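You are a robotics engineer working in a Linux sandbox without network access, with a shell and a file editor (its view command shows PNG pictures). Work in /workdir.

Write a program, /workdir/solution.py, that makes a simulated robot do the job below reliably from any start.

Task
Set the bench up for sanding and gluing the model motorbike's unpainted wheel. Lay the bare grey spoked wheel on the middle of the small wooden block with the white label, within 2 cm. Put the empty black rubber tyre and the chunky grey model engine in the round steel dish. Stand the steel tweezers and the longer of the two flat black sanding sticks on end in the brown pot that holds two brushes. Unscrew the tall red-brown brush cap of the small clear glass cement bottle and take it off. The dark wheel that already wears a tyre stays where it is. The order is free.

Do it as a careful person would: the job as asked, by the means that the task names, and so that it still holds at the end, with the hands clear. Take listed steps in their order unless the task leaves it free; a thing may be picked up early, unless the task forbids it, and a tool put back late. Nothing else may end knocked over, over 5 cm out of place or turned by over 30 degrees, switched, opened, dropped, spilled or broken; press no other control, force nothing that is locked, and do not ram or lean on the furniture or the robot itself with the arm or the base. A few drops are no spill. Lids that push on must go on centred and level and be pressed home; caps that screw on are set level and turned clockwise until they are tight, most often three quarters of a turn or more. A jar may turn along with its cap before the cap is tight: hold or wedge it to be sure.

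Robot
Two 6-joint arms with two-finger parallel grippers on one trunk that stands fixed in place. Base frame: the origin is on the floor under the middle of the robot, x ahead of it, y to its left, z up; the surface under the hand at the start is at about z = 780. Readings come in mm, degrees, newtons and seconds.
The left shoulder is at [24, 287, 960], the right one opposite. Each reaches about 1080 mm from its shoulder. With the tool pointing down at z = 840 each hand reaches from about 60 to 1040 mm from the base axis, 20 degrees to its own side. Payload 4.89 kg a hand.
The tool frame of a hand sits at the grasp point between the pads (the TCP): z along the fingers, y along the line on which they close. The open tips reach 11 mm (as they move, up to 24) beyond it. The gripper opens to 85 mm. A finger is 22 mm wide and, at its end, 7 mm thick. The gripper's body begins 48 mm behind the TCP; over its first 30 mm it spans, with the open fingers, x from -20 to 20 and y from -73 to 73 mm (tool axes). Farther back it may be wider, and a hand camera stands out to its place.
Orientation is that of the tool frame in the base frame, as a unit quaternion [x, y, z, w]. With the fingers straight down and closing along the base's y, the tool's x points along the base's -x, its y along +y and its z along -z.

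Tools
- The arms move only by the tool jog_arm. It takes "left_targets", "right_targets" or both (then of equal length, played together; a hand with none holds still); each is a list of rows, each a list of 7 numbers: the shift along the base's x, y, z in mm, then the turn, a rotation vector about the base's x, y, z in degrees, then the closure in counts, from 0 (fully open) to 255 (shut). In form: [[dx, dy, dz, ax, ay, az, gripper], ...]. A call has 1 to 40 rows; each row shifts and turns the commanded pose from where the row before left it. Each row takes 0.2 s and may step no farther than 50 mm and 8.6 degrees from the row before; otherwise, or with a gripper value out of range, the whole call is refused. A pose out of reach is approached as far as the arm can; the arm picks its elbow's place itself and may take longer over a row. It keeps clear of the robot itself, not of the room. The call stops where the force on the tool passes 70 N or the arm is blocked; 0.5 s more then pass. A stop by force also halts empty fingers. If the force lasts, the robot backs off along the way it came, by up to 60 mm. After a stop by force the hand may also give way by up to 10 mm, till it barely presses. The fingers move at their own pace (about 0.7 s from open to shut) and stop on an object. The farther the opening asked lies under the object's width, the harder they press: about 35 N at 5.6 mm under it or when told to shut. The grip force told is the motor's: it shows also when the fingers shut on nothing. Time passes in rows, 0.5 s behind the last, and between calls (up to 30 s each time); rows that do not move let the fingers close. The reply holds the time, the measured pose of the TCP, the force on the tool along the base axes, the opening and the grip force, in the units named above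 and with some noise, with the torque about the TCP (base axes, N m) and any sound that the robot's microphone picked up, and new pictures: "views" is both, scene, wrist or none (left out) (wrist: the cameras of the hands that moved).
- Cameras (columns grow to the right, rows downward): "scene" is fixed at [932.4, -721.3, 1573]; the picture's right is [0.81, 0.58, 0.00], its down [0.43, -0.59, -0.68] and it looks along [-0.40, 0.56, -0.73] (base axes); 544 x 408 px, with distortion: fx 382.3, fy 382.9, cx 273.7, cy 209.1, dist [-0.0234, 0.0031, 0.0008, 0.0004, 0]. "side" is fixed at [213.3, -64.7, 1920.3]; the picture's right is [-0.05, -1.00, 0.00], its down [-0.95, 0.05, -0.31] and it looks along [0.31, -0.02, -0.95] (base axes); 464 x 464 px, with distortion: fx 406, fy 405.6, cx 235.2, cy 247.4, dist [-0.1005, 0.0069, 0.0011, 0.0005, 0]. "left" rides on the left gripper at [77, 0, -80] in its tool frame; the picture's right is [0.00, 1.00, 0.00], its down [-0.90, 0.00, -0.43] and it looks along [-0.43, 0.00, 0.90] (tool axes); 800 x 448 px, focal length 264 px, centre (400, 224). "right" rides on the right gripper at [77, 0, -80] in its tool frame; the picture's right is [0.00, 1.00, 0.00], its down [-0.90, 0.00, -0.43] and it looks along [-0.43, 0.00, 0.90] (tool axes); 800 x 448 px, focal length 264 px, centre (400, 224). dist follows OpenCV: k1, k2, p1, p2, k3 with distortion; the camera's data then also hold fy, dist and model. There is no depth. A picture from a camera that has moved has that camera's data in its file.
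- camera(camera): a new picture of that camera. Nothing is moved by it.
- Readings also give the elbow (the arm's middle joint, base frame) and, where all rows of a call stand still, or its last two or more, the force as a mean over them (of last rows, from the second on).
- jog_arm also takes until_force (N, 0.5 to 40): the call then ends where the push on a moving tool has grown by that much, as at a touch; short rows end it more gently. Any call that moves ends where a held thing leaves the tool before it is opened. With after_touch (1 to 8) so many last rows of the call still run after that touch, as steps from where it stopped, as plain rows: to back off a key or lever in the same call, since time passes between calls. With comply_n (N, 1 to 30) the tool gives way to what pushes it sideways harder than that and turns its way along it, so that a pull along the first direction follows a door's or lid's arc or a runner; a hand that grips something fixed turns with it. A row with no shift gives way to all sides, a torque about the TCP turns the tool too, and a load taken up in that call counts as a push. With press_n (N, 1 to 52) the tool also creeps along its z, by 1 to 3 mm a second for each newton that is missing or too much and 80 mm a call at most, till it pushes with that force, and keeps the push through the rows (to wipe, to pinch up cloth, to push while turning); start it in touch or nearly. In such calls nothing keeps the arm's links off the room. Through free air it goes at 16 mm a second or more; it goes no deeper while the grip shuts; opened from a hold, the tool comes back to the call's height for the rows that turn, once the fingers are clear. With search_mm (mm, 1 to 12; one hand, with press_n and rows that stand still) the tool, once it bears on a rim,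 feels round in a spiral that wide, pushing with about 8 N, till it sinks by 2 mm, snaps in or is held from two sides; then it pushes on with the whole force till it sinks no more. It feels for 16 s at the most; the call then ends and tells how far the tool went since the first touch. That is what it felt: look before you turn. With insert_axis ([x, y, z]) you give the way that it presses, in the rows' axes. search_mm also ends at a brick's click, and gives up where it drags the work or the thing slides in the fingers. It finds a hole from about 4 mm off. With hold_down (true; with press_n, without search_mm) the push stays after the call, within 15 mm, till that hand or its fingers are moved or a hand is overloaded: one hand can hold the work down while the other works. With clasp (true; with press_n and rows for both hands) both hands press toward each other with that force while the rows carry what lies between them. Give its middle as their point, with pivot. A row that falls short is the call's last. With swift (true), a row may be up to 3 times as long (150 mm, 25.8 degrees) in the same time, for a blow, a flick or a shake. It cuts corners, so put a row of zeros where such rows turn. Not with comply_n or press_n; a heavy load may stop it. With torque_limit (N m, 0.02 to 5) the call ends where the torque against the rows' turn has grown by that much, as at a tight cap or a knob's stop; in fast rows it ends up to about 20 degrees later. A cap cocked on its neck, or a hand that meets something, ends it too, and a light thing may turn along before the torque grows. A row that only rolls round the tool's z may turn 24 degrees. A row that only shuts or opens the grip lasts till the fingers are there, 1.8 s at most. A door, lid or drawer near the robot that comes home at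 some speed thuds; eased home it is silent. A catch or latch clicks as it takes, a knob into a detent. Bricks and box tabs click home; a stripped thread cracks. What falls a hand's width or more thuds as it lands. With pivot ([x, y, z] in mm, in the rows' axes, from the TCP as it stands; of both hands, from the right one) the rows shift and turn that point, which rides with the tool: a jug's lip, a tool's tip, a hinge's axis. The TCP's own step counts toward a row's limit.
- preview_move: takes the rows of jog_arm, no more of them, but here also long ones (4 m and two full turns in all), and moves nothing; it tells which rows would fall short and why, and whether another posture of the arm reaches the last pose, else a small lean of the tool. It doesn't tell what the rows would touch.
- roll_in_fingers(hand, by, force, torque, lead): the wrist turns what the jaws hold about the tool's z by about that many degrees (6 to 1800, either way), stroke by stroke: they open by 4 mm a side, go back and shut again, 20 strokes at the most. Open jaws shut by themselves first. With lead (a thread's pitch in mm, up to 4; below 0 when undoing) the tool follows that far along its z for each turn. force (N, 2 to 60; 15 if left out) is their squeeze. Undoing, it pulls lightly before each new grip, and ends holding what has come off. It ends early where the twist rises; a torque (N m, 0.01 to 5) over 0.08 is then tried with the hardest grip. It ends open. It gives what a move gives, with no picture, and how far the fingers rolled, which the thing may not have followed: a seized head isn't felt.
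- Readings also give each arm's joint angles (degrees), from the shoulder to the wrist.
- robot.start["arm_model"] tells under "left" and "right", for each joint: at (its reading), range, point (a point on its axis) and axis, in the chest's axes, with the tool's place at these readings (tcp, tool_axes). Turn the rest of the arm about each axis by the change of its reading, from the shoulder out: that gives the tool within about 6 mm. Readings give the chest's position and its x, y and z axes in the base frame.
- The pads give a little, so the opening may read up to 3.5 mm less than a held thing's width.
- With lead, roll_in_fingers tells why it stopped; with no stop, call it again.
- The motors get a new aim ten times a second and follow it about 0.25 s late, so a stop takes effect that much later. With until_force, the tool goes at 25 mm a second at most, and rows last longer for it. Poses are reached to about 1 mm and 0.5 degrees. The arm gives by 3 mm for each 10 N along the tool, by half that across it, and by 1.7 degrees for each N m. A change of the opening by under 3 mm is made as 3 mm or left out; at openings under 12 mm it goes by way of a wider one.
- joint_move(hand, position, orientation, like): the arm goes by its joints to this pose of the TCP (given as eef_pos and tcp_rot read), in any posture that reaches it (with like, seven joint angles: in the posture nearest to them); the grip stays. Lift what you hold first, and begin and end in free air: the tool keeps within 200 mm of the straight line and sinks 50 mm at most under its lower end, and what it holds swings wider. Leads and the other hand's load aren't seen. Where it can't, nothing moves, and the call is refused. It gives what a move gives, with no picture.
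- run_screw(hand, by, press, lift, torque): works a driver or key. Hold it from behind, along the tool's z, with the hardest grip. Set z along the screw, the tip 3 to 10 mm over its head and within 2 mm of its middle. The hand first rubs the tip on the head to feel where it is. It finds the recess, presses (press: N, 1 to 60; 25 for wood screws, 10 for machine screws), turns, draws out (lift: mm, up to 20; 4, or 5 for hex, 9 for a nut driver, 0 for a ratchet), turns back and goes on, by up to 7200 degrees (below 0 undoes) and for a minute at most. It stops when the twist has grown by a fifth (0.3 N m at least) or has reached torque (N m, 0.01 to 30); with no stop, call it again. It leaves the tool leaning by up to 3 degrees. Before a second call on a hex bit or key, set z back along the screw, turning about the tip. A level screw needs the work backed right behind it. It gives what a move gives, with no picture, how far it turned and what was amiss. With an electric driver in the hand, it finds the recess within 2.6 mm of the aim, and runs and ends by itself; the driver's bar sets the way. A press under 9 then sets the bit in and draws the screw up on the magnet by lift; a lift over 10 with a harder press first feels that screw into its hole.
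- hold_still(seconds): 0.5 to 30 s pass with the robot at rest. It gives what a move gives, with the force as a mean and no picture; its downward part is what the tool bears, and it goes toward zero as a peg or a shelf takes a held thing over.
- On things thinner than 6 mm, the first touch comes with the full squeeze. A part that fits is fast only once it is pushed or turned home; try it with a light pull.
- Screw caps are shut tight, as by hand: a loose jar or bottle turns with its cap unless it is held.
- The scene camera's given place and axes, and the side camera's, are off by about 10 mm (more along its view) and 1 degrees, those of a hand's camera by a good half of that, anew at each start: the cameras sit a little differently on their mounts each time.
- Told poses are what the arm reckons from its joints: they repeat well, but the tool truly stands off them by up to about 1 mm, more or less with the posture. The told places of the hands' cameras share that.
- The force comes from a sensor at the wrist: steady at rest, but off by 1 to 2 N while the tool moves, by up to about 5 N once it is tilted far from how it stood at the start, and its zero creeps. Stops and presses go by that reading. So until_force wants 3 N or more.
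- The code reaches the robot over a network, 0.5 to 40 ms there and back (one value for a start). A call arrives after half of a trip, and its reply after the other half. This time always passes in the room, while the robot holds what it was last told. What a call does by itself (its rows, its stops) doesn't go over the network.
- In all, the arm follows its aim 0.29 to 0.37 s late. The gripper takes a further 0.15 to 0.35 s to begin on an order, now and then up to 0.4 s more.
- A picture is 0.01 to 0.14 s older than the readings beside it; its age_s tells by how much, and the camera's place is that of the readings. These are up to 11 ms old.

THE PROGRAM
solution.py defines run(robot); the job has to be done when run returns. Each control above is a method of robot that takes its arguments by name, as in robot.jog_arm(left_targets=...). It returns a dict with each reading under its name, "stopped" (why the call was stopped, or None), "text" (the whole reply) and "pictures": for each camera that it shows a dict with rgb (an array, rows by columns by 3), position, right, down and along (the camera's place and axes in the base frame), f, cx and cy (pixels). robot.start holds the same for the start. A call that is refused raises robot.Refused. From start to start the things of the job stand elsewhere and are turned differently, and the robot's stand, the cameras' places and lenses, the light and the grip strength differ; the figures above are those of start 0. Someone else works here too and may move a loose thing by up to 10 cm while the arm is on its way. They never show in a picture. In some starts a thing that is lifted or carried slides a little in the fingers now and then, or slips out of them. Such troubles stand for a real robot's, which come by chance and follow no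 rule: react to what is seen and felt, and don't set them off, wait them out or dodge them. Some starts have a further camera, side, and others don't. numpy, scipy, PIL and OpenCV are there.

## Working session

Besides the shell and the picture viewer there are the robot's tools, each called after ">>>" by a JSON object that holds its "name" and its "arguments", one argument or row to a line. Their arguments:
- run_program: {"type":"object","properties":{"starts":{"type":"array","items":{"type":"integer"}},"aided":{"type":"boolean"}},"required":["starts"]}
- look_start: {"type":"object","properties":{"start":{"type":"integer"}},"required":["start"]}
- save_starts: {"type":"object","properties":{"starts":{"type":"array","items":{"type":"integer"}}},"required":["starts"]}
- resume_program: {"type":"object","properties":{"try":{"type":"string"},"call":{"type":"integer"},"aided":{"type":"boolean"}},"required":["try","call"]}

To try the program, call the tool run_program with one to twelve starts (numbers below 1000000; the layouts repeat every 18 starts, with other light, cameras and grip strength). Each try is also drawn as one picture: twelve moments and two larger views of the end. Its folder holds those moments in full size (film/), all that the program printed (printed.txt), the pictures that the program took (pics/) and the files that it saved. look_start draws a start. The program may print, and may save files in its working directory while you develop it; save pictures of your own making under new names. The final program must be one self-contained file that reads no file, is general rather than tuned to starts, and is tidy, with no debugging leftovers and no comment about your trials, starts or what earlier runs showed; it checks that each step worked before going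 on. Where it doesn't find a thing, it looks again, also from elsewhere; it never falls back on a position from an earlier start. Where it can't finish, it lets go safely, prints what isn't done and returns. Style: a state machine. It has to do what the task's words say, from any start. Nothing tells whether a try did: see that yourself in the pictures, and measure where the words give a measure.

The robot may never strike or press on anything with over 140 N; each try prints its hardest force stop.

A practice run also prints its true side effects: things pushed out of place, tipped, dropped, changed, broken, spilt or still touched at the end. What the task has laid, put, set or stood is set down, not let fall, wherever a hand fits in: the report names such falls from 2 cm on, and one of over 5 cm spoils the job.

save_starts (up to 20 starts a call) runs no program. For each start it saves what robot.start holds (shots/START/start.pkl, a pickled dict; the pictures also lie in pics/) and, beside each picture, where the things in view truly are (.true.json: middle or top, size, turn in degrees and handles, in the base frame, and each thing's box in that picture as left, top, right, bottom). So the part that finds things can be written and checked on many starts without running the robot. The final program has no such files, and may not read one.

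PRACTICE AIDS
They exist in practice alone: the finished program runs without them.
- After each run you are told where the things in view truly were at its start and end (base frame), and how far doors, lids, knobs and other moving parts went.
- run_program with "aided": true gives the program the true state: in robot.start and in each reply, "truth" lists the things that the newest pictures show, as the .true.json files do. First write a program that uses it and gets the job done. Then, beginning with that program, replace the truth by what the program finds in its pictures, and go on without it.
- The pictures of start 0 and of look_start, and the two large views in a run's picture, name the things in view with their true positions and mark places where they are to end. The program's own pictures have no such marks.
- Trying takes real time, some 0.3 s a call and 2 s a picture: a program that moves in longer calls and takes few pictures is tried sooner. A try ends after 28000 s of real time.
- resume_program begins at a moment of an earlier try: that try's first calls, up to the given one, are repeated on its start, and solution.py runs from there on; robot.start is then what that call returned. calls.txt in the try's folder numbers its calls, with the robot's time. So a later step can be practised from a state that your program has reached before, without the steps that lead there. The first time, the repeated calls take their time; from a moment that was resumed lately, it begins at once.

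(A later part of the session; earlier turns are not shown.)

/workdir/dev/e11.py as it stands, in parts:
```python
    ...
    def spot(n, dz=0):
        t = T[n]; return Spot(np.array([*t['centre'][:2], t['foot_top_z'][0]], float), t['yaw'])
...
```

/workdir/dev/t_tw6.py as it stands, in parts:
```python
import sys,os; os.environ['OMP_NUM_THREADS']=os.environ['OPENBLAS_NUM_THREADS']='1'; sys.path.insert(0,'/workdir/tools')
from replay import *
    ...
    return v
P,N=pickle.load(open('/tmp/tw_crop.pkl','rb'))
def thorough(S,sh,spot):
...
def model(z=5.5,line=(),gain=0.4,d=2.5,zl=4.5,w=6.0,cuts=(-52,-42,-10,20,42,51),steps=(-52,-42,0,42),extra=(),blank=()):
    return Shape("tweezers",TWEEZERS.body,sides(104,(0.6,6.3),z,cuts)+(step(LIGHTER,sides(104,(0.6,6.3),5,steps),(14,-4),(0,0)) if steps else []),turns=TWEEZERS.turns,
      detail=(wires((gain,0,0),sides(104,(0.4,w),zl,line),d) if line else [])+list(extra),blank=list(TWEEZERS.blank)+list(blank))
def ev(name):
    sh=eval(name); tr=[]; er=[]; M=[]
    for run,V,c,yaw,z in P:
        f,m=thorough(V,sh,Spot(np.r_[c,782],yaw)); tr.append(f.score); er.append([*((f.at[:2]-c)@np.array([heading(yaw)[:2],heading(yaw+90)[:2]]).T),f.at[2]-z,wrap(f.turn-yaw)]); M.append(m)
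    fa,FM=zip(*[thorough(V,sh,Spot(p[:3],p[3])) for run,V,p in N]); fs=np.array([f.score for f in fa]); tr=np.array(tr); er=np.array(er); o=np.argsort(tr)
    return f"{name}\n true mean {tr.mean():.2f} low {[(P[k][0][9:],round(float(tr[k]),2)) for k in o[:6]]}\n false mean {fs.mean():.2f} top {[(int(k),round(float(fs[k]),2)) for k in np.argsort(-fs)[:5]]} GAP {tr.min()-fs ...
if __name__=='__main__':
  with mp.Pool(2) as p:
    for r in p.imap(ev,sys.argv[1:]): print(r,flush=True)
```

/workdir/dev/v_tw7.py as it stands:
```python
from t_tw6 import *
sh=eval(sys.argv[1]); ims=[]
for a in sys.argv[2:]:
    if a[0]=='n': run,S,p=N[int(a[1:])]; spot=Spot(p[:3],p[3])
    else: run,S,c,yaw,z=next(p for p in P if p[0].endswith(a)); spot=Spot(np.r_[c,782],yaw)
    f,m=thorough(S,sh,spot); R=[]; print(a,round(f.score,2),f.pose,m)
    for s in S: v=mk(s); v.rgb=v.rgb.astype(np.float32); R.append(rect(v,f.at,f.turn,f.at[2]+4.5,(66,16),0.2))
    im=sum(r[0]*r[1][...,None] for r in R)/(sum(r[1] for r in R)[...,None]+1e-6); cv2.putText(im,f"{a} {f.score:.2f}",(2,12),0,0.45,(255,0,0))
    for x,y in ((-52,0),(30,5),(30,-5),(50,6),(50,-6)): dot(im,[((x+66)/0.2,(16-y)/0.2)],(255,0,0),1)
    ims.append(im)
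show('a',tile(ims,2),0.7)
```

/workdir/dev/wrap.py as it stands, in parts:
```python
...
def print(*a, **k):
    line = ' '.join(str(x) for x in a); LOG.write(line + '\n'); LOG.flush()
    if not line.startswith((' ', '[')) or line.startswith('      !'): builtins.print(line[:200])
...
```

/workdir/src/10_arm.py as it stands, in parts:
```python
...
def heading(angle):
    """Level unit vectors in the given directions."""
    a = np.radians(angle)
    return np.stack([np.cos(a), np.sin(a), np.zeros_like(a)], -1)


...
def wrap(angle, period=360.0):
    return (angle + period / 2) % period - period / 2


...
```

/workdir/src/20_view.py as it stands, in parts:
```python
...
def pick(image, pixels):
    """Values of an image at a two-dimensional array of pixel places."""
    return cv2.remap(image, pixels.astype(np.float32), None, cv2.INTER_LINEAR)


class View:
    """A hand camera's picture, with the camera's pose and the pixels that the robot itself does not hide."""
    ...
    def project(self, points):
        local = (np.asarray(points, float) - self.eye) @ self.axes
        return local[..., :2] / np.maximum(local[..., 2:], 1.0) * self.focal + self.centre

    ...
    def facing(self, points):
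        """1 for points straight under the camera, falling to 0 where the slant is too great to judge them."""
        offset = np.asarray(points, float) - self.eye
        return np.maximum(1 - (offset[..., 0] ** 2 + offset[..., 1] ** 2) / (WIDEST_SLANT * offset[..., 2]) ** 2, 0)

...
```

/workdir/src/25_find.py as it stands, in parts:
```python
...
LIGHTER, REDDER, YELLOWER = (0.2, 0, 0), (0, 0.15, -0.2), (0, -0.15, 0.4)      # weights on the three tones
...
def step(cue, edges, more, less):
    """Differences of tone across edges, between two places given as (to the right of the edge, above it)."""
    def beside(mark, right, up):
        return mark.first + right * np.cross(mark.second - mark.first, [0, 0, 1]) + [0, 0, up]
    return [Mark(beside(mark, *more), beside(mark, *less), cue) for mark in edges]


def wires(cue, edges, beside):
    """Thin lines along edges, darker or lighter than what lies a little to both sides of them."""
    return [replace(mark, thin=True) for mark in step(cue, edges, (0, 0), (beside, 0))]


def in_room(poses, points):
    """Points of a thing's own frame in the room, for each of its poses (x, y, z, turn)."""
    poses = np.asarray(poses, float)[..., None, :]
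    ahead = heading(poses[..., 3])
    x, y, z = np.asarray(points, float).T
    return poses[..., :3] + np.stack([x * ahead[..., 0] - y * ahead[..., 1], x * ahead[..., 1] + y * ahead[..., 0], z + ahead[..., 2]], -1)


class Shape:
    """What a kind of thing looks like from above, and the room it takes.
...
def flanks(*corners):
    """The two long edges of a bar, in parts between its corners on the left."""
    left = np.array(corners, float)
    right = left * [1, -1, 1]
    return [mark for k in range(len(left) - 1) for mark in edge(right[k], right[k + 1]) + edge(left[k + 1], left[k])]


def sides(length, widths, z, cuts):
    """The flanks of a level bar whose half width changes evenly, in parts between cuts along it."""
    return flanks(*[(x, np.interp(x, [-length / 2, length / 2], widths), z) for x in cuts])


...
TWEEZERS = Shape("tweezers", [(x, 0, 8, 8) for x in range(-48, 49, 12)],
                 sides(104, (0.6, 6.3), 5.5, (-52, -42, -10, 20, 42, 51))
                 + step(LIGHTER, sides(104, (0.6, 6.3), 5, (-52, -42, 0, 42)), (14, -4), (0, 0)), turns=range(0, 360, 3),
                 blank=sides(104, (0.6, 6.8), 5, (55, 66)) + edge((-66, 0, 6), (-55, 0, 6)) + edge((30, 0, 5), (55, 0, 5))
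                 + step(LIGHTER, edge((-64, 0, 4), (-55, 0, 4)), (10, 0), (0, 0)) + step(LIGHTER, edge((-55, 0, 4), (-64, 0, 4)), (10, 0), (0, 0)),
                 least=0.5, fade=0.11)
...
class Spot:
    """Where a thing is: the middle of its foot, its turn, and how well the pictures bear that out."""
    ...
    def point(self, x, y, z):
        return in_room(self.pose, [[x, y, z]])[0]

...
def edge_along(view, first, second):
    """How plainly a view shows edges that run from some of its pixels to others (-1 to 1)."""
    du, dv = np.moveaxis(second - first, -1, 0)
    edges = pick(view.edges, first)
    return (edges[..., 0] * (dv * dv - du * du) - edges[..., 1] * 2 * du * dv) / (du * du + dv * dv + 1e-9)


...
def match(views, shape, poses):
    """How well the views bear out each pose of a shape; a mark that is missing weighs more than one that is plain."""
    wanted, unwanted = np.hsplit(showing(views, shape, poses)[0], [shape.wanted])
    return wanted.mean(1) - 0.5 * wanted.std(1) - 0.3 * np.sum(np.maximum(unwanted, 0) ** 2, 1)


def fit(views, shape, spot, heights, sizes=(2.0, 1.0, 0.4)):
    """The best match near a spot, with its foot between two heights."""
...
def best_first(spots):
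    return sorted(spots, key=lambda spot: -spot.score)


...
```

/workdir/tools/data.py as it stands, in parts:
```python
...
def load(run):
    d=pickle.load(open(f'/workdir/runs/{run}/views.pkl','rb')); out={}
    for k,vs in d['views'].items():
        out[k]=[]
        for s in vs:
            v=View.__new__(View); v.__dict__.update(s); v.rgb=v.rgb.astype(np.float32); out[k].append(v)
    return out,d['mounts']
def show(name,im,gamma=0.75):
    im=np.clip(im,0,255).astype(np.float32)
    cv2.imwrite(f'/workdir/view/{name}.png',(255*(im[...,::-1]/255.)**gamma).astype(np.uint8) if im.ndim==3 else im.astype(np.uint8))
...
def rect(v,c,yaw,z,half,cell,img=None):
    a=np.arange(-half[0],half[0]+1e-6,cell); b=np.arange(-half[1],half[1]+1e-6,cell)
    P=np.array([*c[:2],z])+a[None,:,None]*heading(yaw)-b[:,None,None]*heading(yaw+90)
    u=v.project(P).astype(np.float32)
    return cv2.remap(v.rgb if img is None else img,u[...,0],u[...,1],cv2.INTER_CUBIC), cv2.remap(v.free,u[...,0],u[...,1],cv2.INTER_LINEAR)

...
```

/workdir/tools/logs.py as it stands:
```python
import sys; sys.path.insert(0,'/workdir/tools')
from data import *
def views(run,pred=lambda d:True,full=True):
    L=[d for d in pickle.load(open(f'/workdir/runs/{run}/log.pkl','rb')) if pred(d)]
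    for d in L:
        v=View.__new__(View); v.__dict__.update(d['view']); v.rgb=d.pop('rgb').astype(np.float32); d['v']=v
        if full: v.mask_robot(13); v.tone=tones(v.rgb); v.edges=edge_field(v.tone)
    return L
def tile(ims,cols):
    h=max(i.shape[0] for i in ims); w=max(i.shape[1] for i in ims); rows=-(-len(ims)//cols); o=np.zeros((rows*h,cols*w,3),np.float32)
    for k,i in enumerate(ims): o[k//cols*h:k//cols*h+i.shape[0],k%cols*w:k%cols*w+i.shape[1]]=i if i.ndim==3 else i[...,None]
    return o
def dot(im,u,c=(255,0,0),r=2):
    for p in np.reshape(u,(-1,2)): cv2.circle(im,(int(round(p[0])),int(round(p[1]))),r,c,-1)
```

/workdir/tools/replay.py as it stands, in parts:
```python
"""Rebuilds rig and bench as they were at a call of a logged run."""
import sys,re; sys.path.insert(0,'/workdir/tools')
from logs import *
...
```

View /workdir/view/a.png

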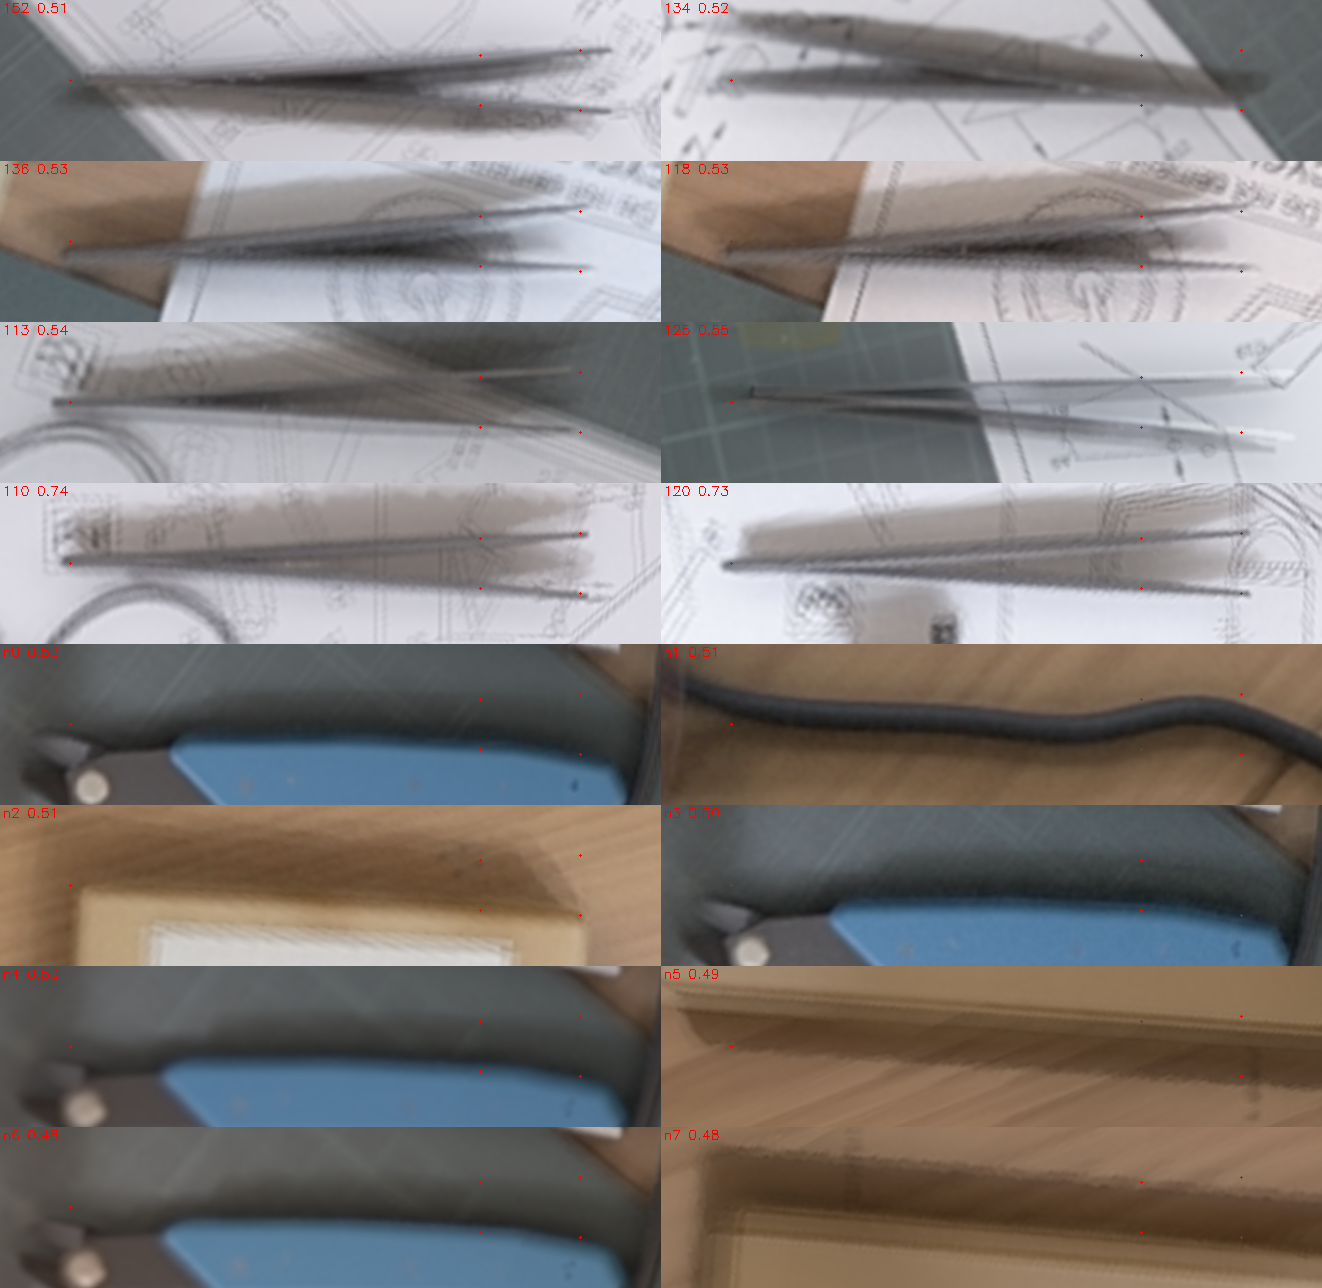

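```bash
cd /workdir/dev; cat > t_tw8.py <<'E'
import sys,os; os.environ['OMP_NUM_THREADS']=os.environ['OPENBLAS_NUM_THREADS']='1'; sys.path.insert(0,'/workdir/tools')
from replay import *
import multiprocessing as mp
cv2.setNumThreads(1)
np.set_printoptions(precision=2,linewidth=250,suppress=True)
G=fit.__globals__
FLOOR=[4.0]
def showing(views, shape, poses):
    poses = np.atleast_2d(poses)
    points, partners = in_room(poses, shape.first), in_room(poses, shape.second)
    total = seen = 0
    for view in views:
        first, second = view.project(points), view.project(partners)
        tone = pick(view.tone, first)
        a = (tone - pick(view.tone, second))*shape.cues
        across = np.tanh(np.sum(a, -1))
        if shape.thin.any():
            b = (tone - pick(view.tone, 2 * first - second))*shape.cues
            across = np.where(shape.thin, 2*np.sum(a*b,-1)/(np.sum(a*a+b*b,-1)+1), across)
        weight = pick(view.free, first) * pick(view.free, second) * view.facing(poses[:, :3])[:, None]
        total, seen = total + np.where(shape.cues.any(1), across, edge_along(view, first, second)) * weight, seen + weight
    return (total @ shape.means) / (seen @ shape.means + 0.1), seen @ shape.means
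G['showing']=showing
def mk(s):
    v=View.__new__(View); v.__dict__.update(s)
    for k in ('tone','edges','free'): setattr(v,k,s[k].astype(np.float32))
    return v
P,N=pickle.load(open('/tmp/tw_crop.pkl','rb'))
def thorough(S,sh,spot):
    V=[mk(s) for s in S]; best=[]
    for flip in (0,180):
        tries=np.array([[*spot.point(x,y,z),spot.turn+t+flip] for x,y,z,t in itertools.product((-3,3),np.arange(-4.5,5,1.5),(-3,0,3),np.arange(-4.5,5,1.5))]); tries[:,2]=np.clip(tries[:,2],778,786)
        for k in np.argsort(-match(V,sh,tries))[:2]: best.append(fit(V,sh,Spot(tries[k,:3],tries[k,3]),(778,786),(1.0,0.4)))
    f=best_first(best)[0]; return f,showing(V,sh,f.pose)[0][0]
def Y(x,w=(0.6,6.3)): return np.interp(x,[-52,52],w)
def top(x): return np.interp(x,[-52,10,25,38,52],[6.4,9.2,8.8,7.5,6.0])
def mid(x): return np.interp(x,[-52,52],[3.2,5.5])
def blade(cuts,w,zf): return flanks(*[(x,Y(x,w),zf(x)) for x in cuts])
def model(k=0.0,z=5.5,w=(0.6,6.3),line=(),gain=(0.4,0.8,0.8),d=2.5,wl=(0.4,6.0),cuts=(-52,-42,-10,20,42,51),steps=(-52,-42,0,42),extra=(),blank=(),keep=(0,1,2,3,4,5),rep=1):
    return Shape("tweezers",TWEEZERS.body,blade(cuts,w,lambda x:k*top(x)+(1-k)*z)+(step(LIGHTER,sides(104,(0.6,6.3),5,steps),(14,-4),(0,0)) if steps else []),turns=TWEEZERS.turns,
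      detail=(wires(gain,blade(line,wl,mid),d)*rep if line else [])+list(extra),blank=[TWEEZERS.blank[i] for i in keep]+list(blank))
def ev(name):
    sh=eval(name); tr=[]; er=[]; M=[]
    for run,V,c,yaw,z in P:
        f,m=thorough(V,sh,Spot(np.r_[c,782],yaw)); tr.append(f.score); er.append([*((f.at[:2]-c)@np.array([heading(yaw)[:2],heading(yaw+90)[:2]]).T),f.at[2]-z,wrap(f.turn-yaw)]); M.append(m)
    fa,FM=zip(*[thorough(V,sh,Spot(p[:3],p[3])) for run,V,p in N]); fs=np.array([f.score for f in fa]); tr=np.array(tr); er=np.array(er); o=np.argsort(tr)
    return f"{name}\n true mean {tr.mean():.2f} low {[(P[k][0][9:],round(float(tr[k]),2)) for k in o[:6]]}\n false mean {fs.mean():.2f} top {[(int(k),round(float(fs[k]),2)) for k in np.argsort(-fs)[:5]]} GAP {tr.min()-fs.max():.2f} {np.sort(tr)[:5].mean()-np.sort(fs)[-5:].mean():.2f} err mean {er[:,:3].mean(0)} sd {er[:,:3].std(0)} flips {(abs(er[:,3])>20).sum()}"+(f"\n T {np.mean(M,0)}\n F {np.mean(FM,0)}" if os.environ.get('M') else '')
if __name__=='__main__':
  with mp.Pool(2) as p:
    for r in p.imap(ev,sys.argv[1:]): print(r,flush=True)
E
sed -i 's/from t_tw6/from t_tw8/' v_tw7.py
M=1 timeout 570 python3 t_tw8.py "model(k=1)" "model(k=1,w=(0.4,5.8))" "model(k=0.6,w=(0.4,6))" "model(k=0.6,w=(0.4,6),steps=())" "model(line=(38,50))" "model(k=0.6,w=(0.4,6),line=(38,50))" "model(k=0.6,w=(0.4,6),line=(38,50),steps=())" "model(k=0.6,w=(0.4,6),line=(-52,-40,38,50),steps=())"
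```

```text
model(k=1)
 true mean 0.68 low [('152', 0.49), ('134', 0.51), ('118', 0.53), ('136', 0.54), ('113', 0.56), ('125', 0.58)]
 false mean 0.43 top [(2, 0.53), (0, 0.51), (9, 0.5), (3, 0.5), (1, 0.5)] GAP -0.03 0.02 err mean [-0.11 -1.2  -2.15] sd [2.01 1.4  1.41] flips 2
 T [ 0.68  0.62  0.75  0.65  0.86  0.69  0.85  0.76  0.76  0.7   0.88  0.9   0.89  0.92  0.94  0.89  0.03  0.01 -0.02  0.11  0.04 -0.09]
 F [ 0.64  0.57  0.65  0.59  0.7   0.39  0.76  0.38  0.63  0.38  0.66  0.78  0.62  0.75  0.73  0.44  0.01  0.11  0.01  0.18 -0.39  0.06]
model(k=1,w=(0.4,5.8))
 true mean 0.70 low [('152', 0.52), ('134', 0.55), ('136', 0.56), ('113', 0.56), ('118', 0.57), ('125', 0.61)]
 false mean 0.44 top [(1, 0.52), (2, 0.52), (0, 0.51), (3, 0.5), (9, 0.5)] GAP 0.00 0.04 err mean [-0.27 -1.33 -2.06] sd [2.25 1.32 1.5 ] flips 2
 T [ 0.72  0.69  0.76  0.68  0.88  0.73  0.83  0.76  0.73  0.7   0.85  0.89  0.87  0.92  0.93  0.89  0.02  0.01 -0.01  0.12  0.03 -0.08]
 F [ 0.65  0.6   0.66  0.62  0.68  0.39  0.72  0.39  0.61  0.42  0.66  0.78  0.6   0.75  0.7   0.45  0.03  0.11  0.    0.18 -0.4   0.05]
model(k=0.6,w=(0.4,6))
 true mean 0.69 low [('152', 0.52), ('134', 0.54), ('136', 0.55), ('118', 0.56), ('113', 0.57), ('125', 0.57)]
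 false mean 0.44 top [(1, 0.53), (2, 0.52), (0, 0.51), (3, 0.5), (4, 0.49)] GAP -0.01 0.04 err mean [-0.35 -1.21 -1.36] sd [2.08 1.35 1.73] flips 1
 T [ 0.71  0.66  0.76  0.68  0.87  0.71  0.82  0.76  0.74  0.73  0.84  0.89  0.87  0.91  0.94  0.91  0.02  0.   -0.01  0.13  0.01 -0.04]
 F [ 0.64  0.61  0.64  0.64  0.68  0.39  0.73  0.4   0.62  0.41  0.65  0.78  0.61  0.75  0.72  0.45  0.02  0.1   0.    0.18 -0.4   0.06]
model(k=0.6,w=(0.4,6),steps=())
 true mean 0.65 low [('134', 0.46), ('152', 0.47), ('113', 0.51), ('136', 0.52), ('118', 0.55), ('131', 0.56)]
 false mean 0.44 top [(27, 0.56), (30, 0.54), (34, 0.54), (47, 0.53), (46, 0.53)] GAP -0.09 -0.04 err mean [-0.3  -1.39 -1.59] sd [2.14 1.28 2.08] flips 1
 T [ 0.72  0.73  0.75  0.69  0.87  0.72  0.84  0.75  0.75  0.73  0.03  0.   -0.    0.13  0.01 -0.03]
 F [ 0.66  0.64  0.61  0.66  0.69  0.38  0.72  0.42  0.72  0.46 -0.01  0.1   0.02  0.19 -0.35 -0.03]
model(line=(38,50))
 true mean 0.64 low [('152', 0.41), ('134', 0.43), ('113', 0.46), ('118', 0.53), ('131', 0.53), ('136', 0.53)]
 false mean 0.36 top [(27, 0.45), (2, 0.44), (36, 0.43), (30, 0.42), (52, 0.42)] GAP -0.04 0.04 err mean [-0.08 -1.28 -0.8 ] sd [2.14 1.62 1.63] flips 0
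 T [ 0.64  0.57  0.75  0.63  0.79  0.69  0.77  0.74  0.71  0.71  0.84  0.91  0.85  0.92  0.95  0.93  0.6   0.59  0.02  0.01 -0.02  0.13 -0.01 -0.03]
 F [ 0.63  0.58  0.6   0.61  0.69  0.36  0.74  0.35  0.51  0.27  0.64  0.79  0.62  0.76  0.83  0.42  0.27  0.14 -0.01  0.06  0.02  0.18 -0.39  0.02]
model(k=0.6,w=(0.4,6),line=(38,50))
 true mean 0.65 low [('152', 0.4), ('134', 0.42), ('113', 0.46), ('118', 0.54), ('136', 0.55), ('131', 0.55)]
 false mean 0.36 top [(27, 0.44), (36, 0.44), (2, 0.44), (37, 0.43), (52, 0.43)] GAP -0.04 0.04 err mean [-0.16 -1.35 -0.99] sd [2.17 1.54 1.59] flips 0
 T [ 0.67  0.63  0.74  0.66  0.84  0.72  0.8   0.75  0.71  0.71  0.82  0.91  0.84  0.92  0.95  0.93  0.59  0.57  0.02  0.01 -0.02  0.13 -0.01 -0.03]
 F [ 0.64  0.6   0.65  0.61  0.7   0.34  0.72  0.33  0.49  0.27  0.62  0.8   0.59  0.78  0.78  0.43  0.27  0.14 -0.01  0.06  0.03  0.17 -0.38  0.  ]
model(k=0.6,w=(0.4,6),line=(38,50),steps=())
 true mean 0.60 low [('152', 0.38), ('113', 0.39), ('134', 0.41), ('131', 0.46), ('136', 0.5), ('118', 0.52)]
 false mean 0.32 top [(27, 0.52), (30, 0.5), (34, 0.5), (47, 0.49), (50, 0.49)] GAP -0.14 -0.07 err mean [-0.19 -1.3  -0.97] sd [2.52 1.35 1.3 ] flips 0
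 T [ 0.67  0.68  0.72  0.68  0.85  0.74  0.8   0.77  0.69  0.7   0.63  0.62  0.03  0.01 -0.02  0.12 -0.01 -0.  ]
 F [ 0.62  0.6   0.61  0.61  0.68  0.35  0.72  0.34  0.56  0.29  0.27  0.19  0.01  0.09 -0.    0.16 -0.42 -0.06]
model(k=0.6,w=(0.4,6),line=(-52,-40,38,50),steps=())
 true mean 0.38 low [('123', 0.22), ('136', 0.22), ('132', 0.23), ('118', 0.23), ('124', 0.24), ('134', 0.25)]
 false mean 0.18 top [(27, 0.43), (36, 0.41), (34, 0.41), (52, 0.41), (30, 0.41)] GAP -0.21 -0.19 err mean [-1.03 -0.93 -1.3 ] sd [2.6  2.26 2.  ] flips 3
 T [ 0.59  0.52  0.66  0.63  0.69  0.71  0.64  0.66  0.59  0.62  0.38  0.39  0.05  0.15  0.52  0.62 -0.    0.02 -0.04  0.09  0.05 -0.03]
 F [ 0.56  0.47  0.58  0.55  0.63  0.33  0.65  0.29  0.46  0.28  0.23  0.35 -0.06 -0.03  0.27  0.13 -0.04 -0.01  0.01  0.17 -0.25 -0.1 ]
```

```bash
cd /workdir/dev; cat > v_tw8.py <<'E'
from t_tw8 import *
sh=eval(sys.argv[1]); ims=[]
for a in sys.argv[2:]:
    if a[0]=='n': run,S,p=N[int(a[1:])]; spot=Spot(p[:3],p[3])
    else: run,S,c,yaw,z=next(p for p in P if p[0].endswith(a)); spot=Spot(np.r_[c,782],yaw); print('true',c,yaw,z)
    f,m=thorough(S,sh,spot); R=[]; print(a,round(f.score,2),f.pose,m)
    for s in (S+S)[:4]:
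        v=mk(s); print('   ',v.eye-f.at,showing([v],sh,f.pose)[0][0]); v.rgb=v.rgb.astype(np.float32); im=rect(v,f.at,f.turn,f.at[2]+5.5,(66,16),0.2)[0]
        cv2.putText(im,f"{a} {f.score:.2f}",(2,12),0,0.45,(255,0,0))
        for x,y in ((-52,0),(30,5),(30,-5),(50,6),(50,-6)): dot(im,[((x+66)/0.2,(16-y)/0.2)],(255,0,0),1)
        ims.append(im)
show('a',tile(ims,2),0.7)
E
timeout 300 python3 v_tw8.py "model(k=0.6,w=(0.4,6),line=(38,50))" 152 134 113 131
```

```text
true [798.53 -87.29] 50.0 783.5
152 0.4 [798.9  -91.51 786.    51.82] [ 0.32  0.13  0.39  0.56  0.3   0.9   0.56  0.82  0.68  0.78  0.65  0.97  0.74  0.97  0.93  0.95  0.2   0.06 -0.09 -0.11 -0.03  0.35  0.1   0.24]
    [-81.78  52.97 197.41] [ 0.28  0.25  0.49  0.63  0.59  0.55  0.69  0.7   0.83  0.9   0.37  0.89  0.39  0.89  0.83  0.89  0.7   0.79 -0.25 -0.15  0.01  0.11  0.04  0.17]
    [ -0.18  80.17 197.21] [ 0.65  0.12  0.52  0.4   0.1   0.86  0.06  0.74  0.44  0.67  0.85  0.9   0.67  0.9   0.9   0.9   0.33  0.03 -0.06 -0.23  0.    0.26  0.07  0.07]
    [ -1.09  -5.43 197.91] [ 0.03  0.2   0.24  0.65  0.31  0.97  0.8   0.94  0.6   0.77  0.79  0.91  0.87  0.91  0.8   0.84 -0.26 -0.6   0.15 -0.05 -0.03  0.65 -0.03  0.17]
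    [-82.49 -33.43 197.8 ] [ 0.24 -0.09  0.23  0.4   0.14  0.94  0.5   0.63  0.67  0.57  0.37  0.9   0.78  0.9   0.89  0.89  0.02  0.12 -0.19  0.01 -0.08  0.23  0.32  0.47]
true [798.53 -87.29] 50.0 783.5
134 0.42 [798.56 -95.64 784.4   51.5 ] [ 0.38  0.14  0.59  0.4   0.42  0.57  0.33  0.58  0.45  0.45  0.69  0.97  0.61  0.97  0.97  0.97  0.23  0.38  0.01 -0.05 -0.03  0.2  -0.01  0.13]
    [-75.2   53.48 199.74] [ 0.15  0.38  0.4   0.46  0.65  0.53  0.82  0.46  0.85  0.76  0.28  0.9   0.76  0.89  0.84  0.89 -0.41  0.06  0.08  0.12 -0.    0.3  -0.04  0.09]
    [  6.5   80.18 200.04] [ 0.53  0.07  0.72  0.35  0.46  0.53  0.2   0.37  0.43  0.26  0.65  0.9   0.42  0.9   0.9   0.9   0.7   0.85  0.05 -0.21 -0.01  0.1   0.07  0.14]
    [  5.6   -6.02 200.44] [ 0.16 -0.15  0.31  0.46  0.2   0.44  0.07  0.71  0.4   0.28  0.86  0.91  0.76  0.91  0.91  0.91 -0.2  -0.31  0.03 -0.02  0.04  0.25 -0.04  0.08]
    [-76.4  -32.92 200.04] [ 0.59  0.25  0.77  0.21  0.29  0.63  0.16  0.58 -0.    0.37  0.64  0.9   0.36  0.9   0.9   0.9   0.8   0.86 -0.14 -0.05 -0.14  0.08 -0.04  0.18]
true [725.15 -10.19] -155.0 783.5
113 0.46 [ 723.52   -9.29  785.   -154.52] [ 0.43  0.56  0.77  0.62  0.9   0.7   0.75  0.62  0.59  0.42  0.95  0.97  0.65  0.97  0.88  0.47 -0.02  0.41  0.29 -0.02 -0.    0.35 -0.02 -0.22]
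    [-80.56  54.35 200.86] [ 0.33  0.61  0.62  0.77  0.6   0.82  0.47  0.55  0.61  0.39  0.9   0.89  0.84  0.89  0.89  0.75 -0.48  0.12  0.14 -0.04 -0.01  0.39 -0.35 -0.01]
    [ -0.76  85.15 200.45] [ 0.28  0.67  0.68  0.78  0.75  0.8   0.44  0.66  0.52  0.16  0.9   0.9   0.88  0.9   0.89  0.73 -0.53  0.02  0.06 -0.05  0.01  0.33  0.05 -0.36]
    [  3.14  -0.85 200.36] [ 0.57  0.42  0.88  0.42  1.02  0.42  0.84  0.62  0.44  0.65  0.85  0.91  0.44  0.89  0.82 -0.02  0.39  0.81  0.41 -0.03 -0.    0.27  0.15 -0.35]
    [-77.58 -32.15 199.95] [ 0.41  0.41  0.67  0.35  0.95  0.59  0.99  0.46  0.62  0.34  0.86  0.9   0.26  0.9   0.65  0.34  0.5   0.5   0.45  0.02 -0.    0.3   0.05 -0.05]
true [725.15 -10.19] -155.0 783.5
131 0.55 [ 722.88  -10.04  782.9  -155.  ] [ 0.28  0.54  0.86  0.58  0.92  0.75  0.76  0.76  0.69  0.74  0.97  0.96  0.84  0.97  0.97  0.73  0.3   0.44  0.36  0.01  0.    0.34 -0.32 -0.02]
    [-81.85  38.06 193.27] [ 0.39  0.52  0.68  0.6   0.67  0.88  0.45  0.6   0.51  0.6   0.9   0.87  0.77  0.89  0.89  0.79 -0.22  0.12  0.24  0.02  0.    0.4  -0.67 -0.02]
    [ -2.35  69.26 193.38] [ 0.32  0.65  0.68  0.68  0.74  0.81  0.56  0.78  0.6   0.63  0.9   0.9   0.78  0.9   0.9   0.77 -0.26  0.01  0.18 -0.01  0.01  0.33 -0.23  0.03]
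    [  1.15 -16.84 193.07] [ 0.13  0.4   0.92  0.51  0.98  0.7   0.86  0.87  0.64  0.86  0.91  0.91  0.79  0.9   0.91  0.75  0.76  0.8   0.6   0.01 -0.01  0.29 -0.04 -0.03]
    [-78.65 -48.34 193.47] [ 0.24  0.44  0.89  0.35  1.02  0.39  0.93  0.53  0.8   0.65  0.89  0.86  0.77  0.89  0.89  0.4   0.81  0.69  0.42  0.01 -0.    0.24 -0.3  -0.07]
```

View /workdir/view/a.png

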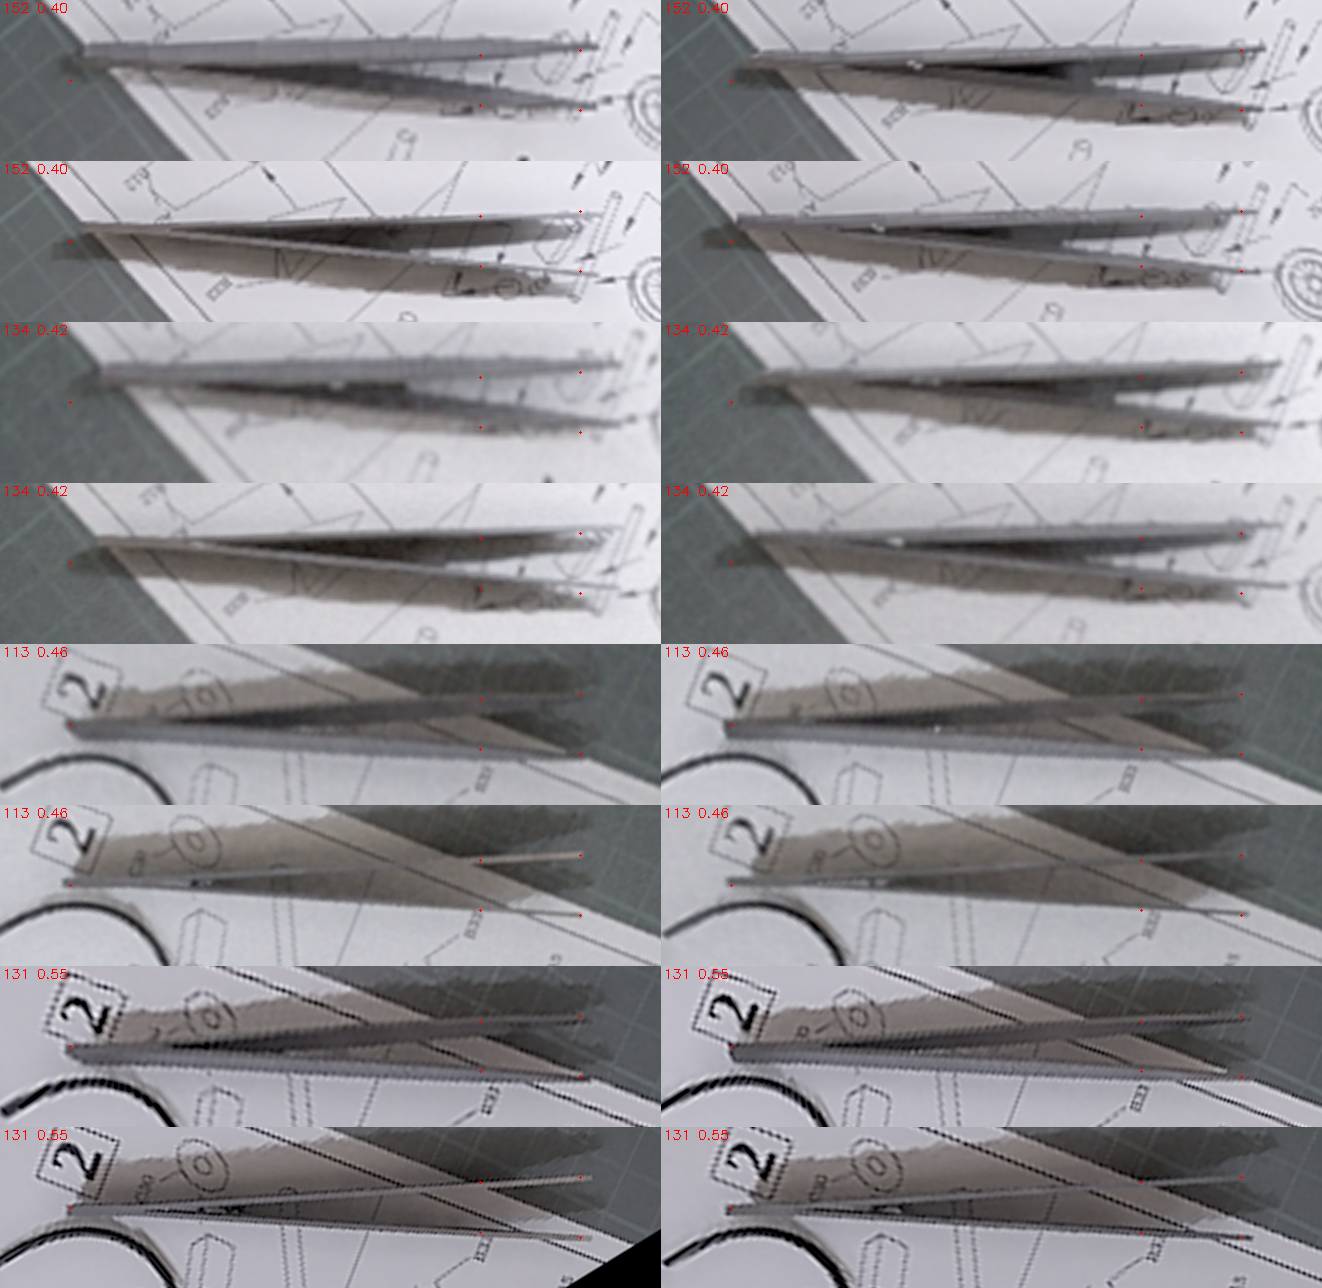

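```bash
cd /workdir/dev; cat >> t_tw8.py <<'E'
E
python3 - <<'E'
import re
s=open('/workdir/dev/t_tw8.py').read()
s=s.replace("def ev(name):","""def hue(cue,cuts,more,less,w=(0.4,6)): return step(cue,blade(cuts,w,mid),more,less)
B=(0,0.4,-1.0); B2=(0,0.2,-0.5); YE=(0,-0.2,0.5)
def m2(**k): return model(**{**dict(k=0.8,w=(0.4,5.9)),**k})
def ev(name):""")
open('/workdir/dev/t_tw8.py','w').write(s)
E
M=1 timeout 570 python3 t_tw8.py "m2(extra=hue(B,(-50,40),(0,0),(6,-4)))" "m2(extra=hue(B,(-50,40),(0,0),(12,-4)))" "m2(blank=hue(YE,(-50,40),(0,0),(14,-4)))" "m2(extra=hue(B,(25,48),(0,0),(-4,0))+hue(B,(25,48),(0,0),(4,0)))" "m2(keep=(0,1,2,3))" "m2(keep=(0,1,2,3),steps=(-42,0,42))"  "m2(keep=(0,1,2),steps=(-42,0,42))" "m2(keep=(0,1,2,4,5),steps=(-42,0,42))"
```

```text
m2(extra=hue(B,(-50,40),(0,0),(6,-4)))
 true mean 0.60 low [('134', 0.43), ('152', 0.44), ('136', 0.44), ('118', 0.47), ('113', 0.5), ('131', 0.54)]
 false mean 0.33 top [(1, 0.53), (33, 0.43), (9, 0.43), (35, 0.39), (27, 0.38)] GAP -0.10 0.03 err mean [-0.25 -1.33 -1.58] sd [2.28 1.29 1.2 ] flips 1
 T [ 0.69  0.68  0.75  0.69  0.87  0.74  0.84  0.76  0.75  0.73  0.82  0.9   0.86  0.92  0.93  0.9   0.22  0.35  0.02  0.01 -0.01  0.13  0.02 -0.04]
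 F [ 0.62  0.58  0.65  0.6   0.68  0.35  0.73  0.38  0.62  0.4   0.63  0.77  0.59  0.75  0.69  0.44 -0.1   0.    0.02  0.09  0.03  0.15 -0.38 -0.02]
m2(extra=hue(B,(-50,40),(0,0),(12,-4)))
 true mean 0.58 low [('136', 0.41), ('152', 0.43), ('134', 0.43), ('118', 0.44), ('113', 0.46), ('131', 0.5)]
 false mean 0.32 top [(1, 0.53), (9, 0.46), (33, 0.44), (58, 0.39), (27, 0.38)] GAP -0.12 -0.01 err mean [-0.32 -1.37 -1.82] sd [2.32 1.3  1.23] flips 2
 T [ 0.71  0.68  0.76  0.68  0.88  0.73  0.85  0.75  0.73  0.69  0.84  0.89  0.86  0.92  0.93  0.88  0.22  0.18  0.03  0.01 -0.01  0.11  0.03 -0.07]
 F [ 0.63  0.58  0.65  0.59  0.7   0.35  0.77  0.38  0.64  0.39  0.63  0.75  0.56  0.74  0.65  0.47 -0.15  0.03  0.01  0.09  0.03  0.16 -0.37  0.  ]
m2(blank=hue(YE,(-50,40),(0,0),(14,-4)))
 true mean 0.70 low [('152', 0.52), ('134', 0.54), ('136', 0.55), ('118', 0.56), ('113', 0.57), ('125', 0.6)]
 false mean 0.41 top [(1, 0.52), (9, 0.49), (0, 0.47), (33, 0.47), (3, 0.46)] GAP 0.00 0.07 err mean [-0.29 -1.25 -1.7 ] sd [2.07 1.29 1.59] flips 1
 T [ 0.71  0.67  0.76  0.68  0.87  0.73  0.82  0.76  0.74  0.73  0.84  0.9   0.87  0.92  0.94  0.91  0.02  0.01 -0.01  0.13  0.02 -0.05 -0.11 -0.1 ]
 F [ 0.64  0.61  0.64  0.63  0.68  0.39  0.73  0.39  0.61  0.42  0.66  0.78  0.6   0.75  0.7   0.44  0.02  0.11  0.01  0.18 -0.4   0.05  0.12  0.06]
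m2(extra=hue(B,(25,48),(0,0),(-4,0))+hue(B,(25,48),(0,0),(4,0)))
 true mean 0.54 low [('152', 0.41), ('136', 0.42), ('118', 0.42), ('134', 0.43), ('122', 0.45), ('113', 0.46)]
 false mean 0.30 top [(33, 0.42), (1, 0.38), (9, 0.37), (27, 0.34), (2, 0.34)] GAP -0.01 0.06 err mean [-0.47 -1.28 -1.73] sd [2.41 1.44 1.22] flips 2
 T [ 0.72  0.64  0.76  0.66  0.88  0.71  0.85  0.74  0.75  0.69  0.87  0.89  0.88  0.92  0.94  0.88  0.36  0.26  0.19  0.33  0.03  0.02 -0.02  0.11  0.03 -0.06]
 F [ 0.63  0.59  0.63  0.61  0.67  0.35  0.72  0.36  0.59  0.37  0.64  0.77  0.6   0.75  0.68  0.45  0.33  0.11 -0.05  0.06  0.02  0.09  0.01  0.17 -0.41 -0.01]
m2(keep=(0,1,2,3))
 true mean 0.72 low [('113', 0.57), ('134', 0.6), ('131', 0.62), ('152', 0.62), ('125', 0.63), ('118', 0.64)]
 false mean 0.46 top [(9, 0.6), (1, 0.56), (0, 0.55), (3, 0.54), (2, 0.54)] GAP -0.03 0.05 err mean [ 0.74 -1.2  -2.  ] sd [1.71 1.23 1.53] flips 0
 T [ 0.74  0.7   0.78  0.69  0.87  0.74  0.83  0.78  0.76  0.73  0.81  0.9   0.89  0.92  0.95  0.92 -0.   -0.   -0.    0.13]
 F [ 0.7   0.66  0.67  0.62  0.7   0.38  0.74  0.4   0.56  0.4   0.7   0.82  0.61  0.79  0.68  0.48 -0.06  0.06  0.04  0.16]
m2(keep=(0,1,2,3),steps=(-42,0,42))
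 true mean 0.72 low [('113', 0.55), ('131', 0.59), ('127', 0.65), ('152', 0.66), ('124', 0.67), ('134', 0.68)]
 false mean 0.45 top [(9, 0.58), (0, 0.54), (3, 0.53), (4, 0.53), (2, 0.53)] GAP -0.03 0.08 err mean [ 0.73 -1.22 -1.99] sd [1.77 1.17 1.58] flips 0
 T [ 0.73  0.74  0.77  0.71  0.87  0.76  0.81  0.78  0.75  0.73  0.87  0.91  0.95  0.92  0.01 -0.   -0.01  0.14]
 F [ 0.7   0.64  0.67  0.64  0.7   0.39  0.75  0.4   0.63  0.42  0.61  0.78  0.67  0.49 -0.06  0.05  0.02  0.15]
m2(keep=(0,1,2),steps=(-42,0,42))
 true mean 0.74 low [('113', 0.57), ('131', 0.62), ('127', 0.65), ('124', 0.67), ('136', 0.68), ('125', 0.69)]
 false mean 0.46 top [(1, 0.62), (9, 0.58), (0, 0.58), (3, 0.55), (12, 0.55)] GAP -0.05 0.06 err mean [ 0.7  -1.2  -2.24] sd [1.74 1.16 1.61] flips 0
 T [ 0.74  0.76  0.78  0.71  0.86  0.76  0.83  0.79  0.75  0.75  0.87  0.9   0.95  0.91  0.01  0.01 -0.01]
 F [ 0.7   0.64  0.66  0.64  0.7   0.38  0.75  0.37  0.62  0.43  0.62  0.78  0.67  0.5  -0.07  0.05  0.02]
m2(keep=(0,1,2,4,5),steps=(-42,0,42))
 true mean 0.70 low [('113', 0.56), ('136', 0.57), ('134', 0.59), ('118', 0.6), ('152', 0.6), ('131', 0.62)]
 false mean 0.44 top [(1, 0.62), (0, 0.55), (3, 0.51), (4, 0.51), (6, 0.5)] GAP -0.06 0.05 err mean [-0.2  -1.22 -1.65] sd [2.23 1.18 1.48] flips 0
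 T [ 0.69  0.7   0.76  0.7   0.87  0.76  0.82  0.78  0.75  0.77  0.86  0.91  0.94  0.91  0.03  0.02 -0.01  0.02  0.01]
 F [ 0.64  0.59  0.66  0.62  0.7   0.37  0.74  0.36  0.66  0.42  0.59  0.75  0.68  0.48 -0.02  0.08  0.01 -0.37 -0.01]
```

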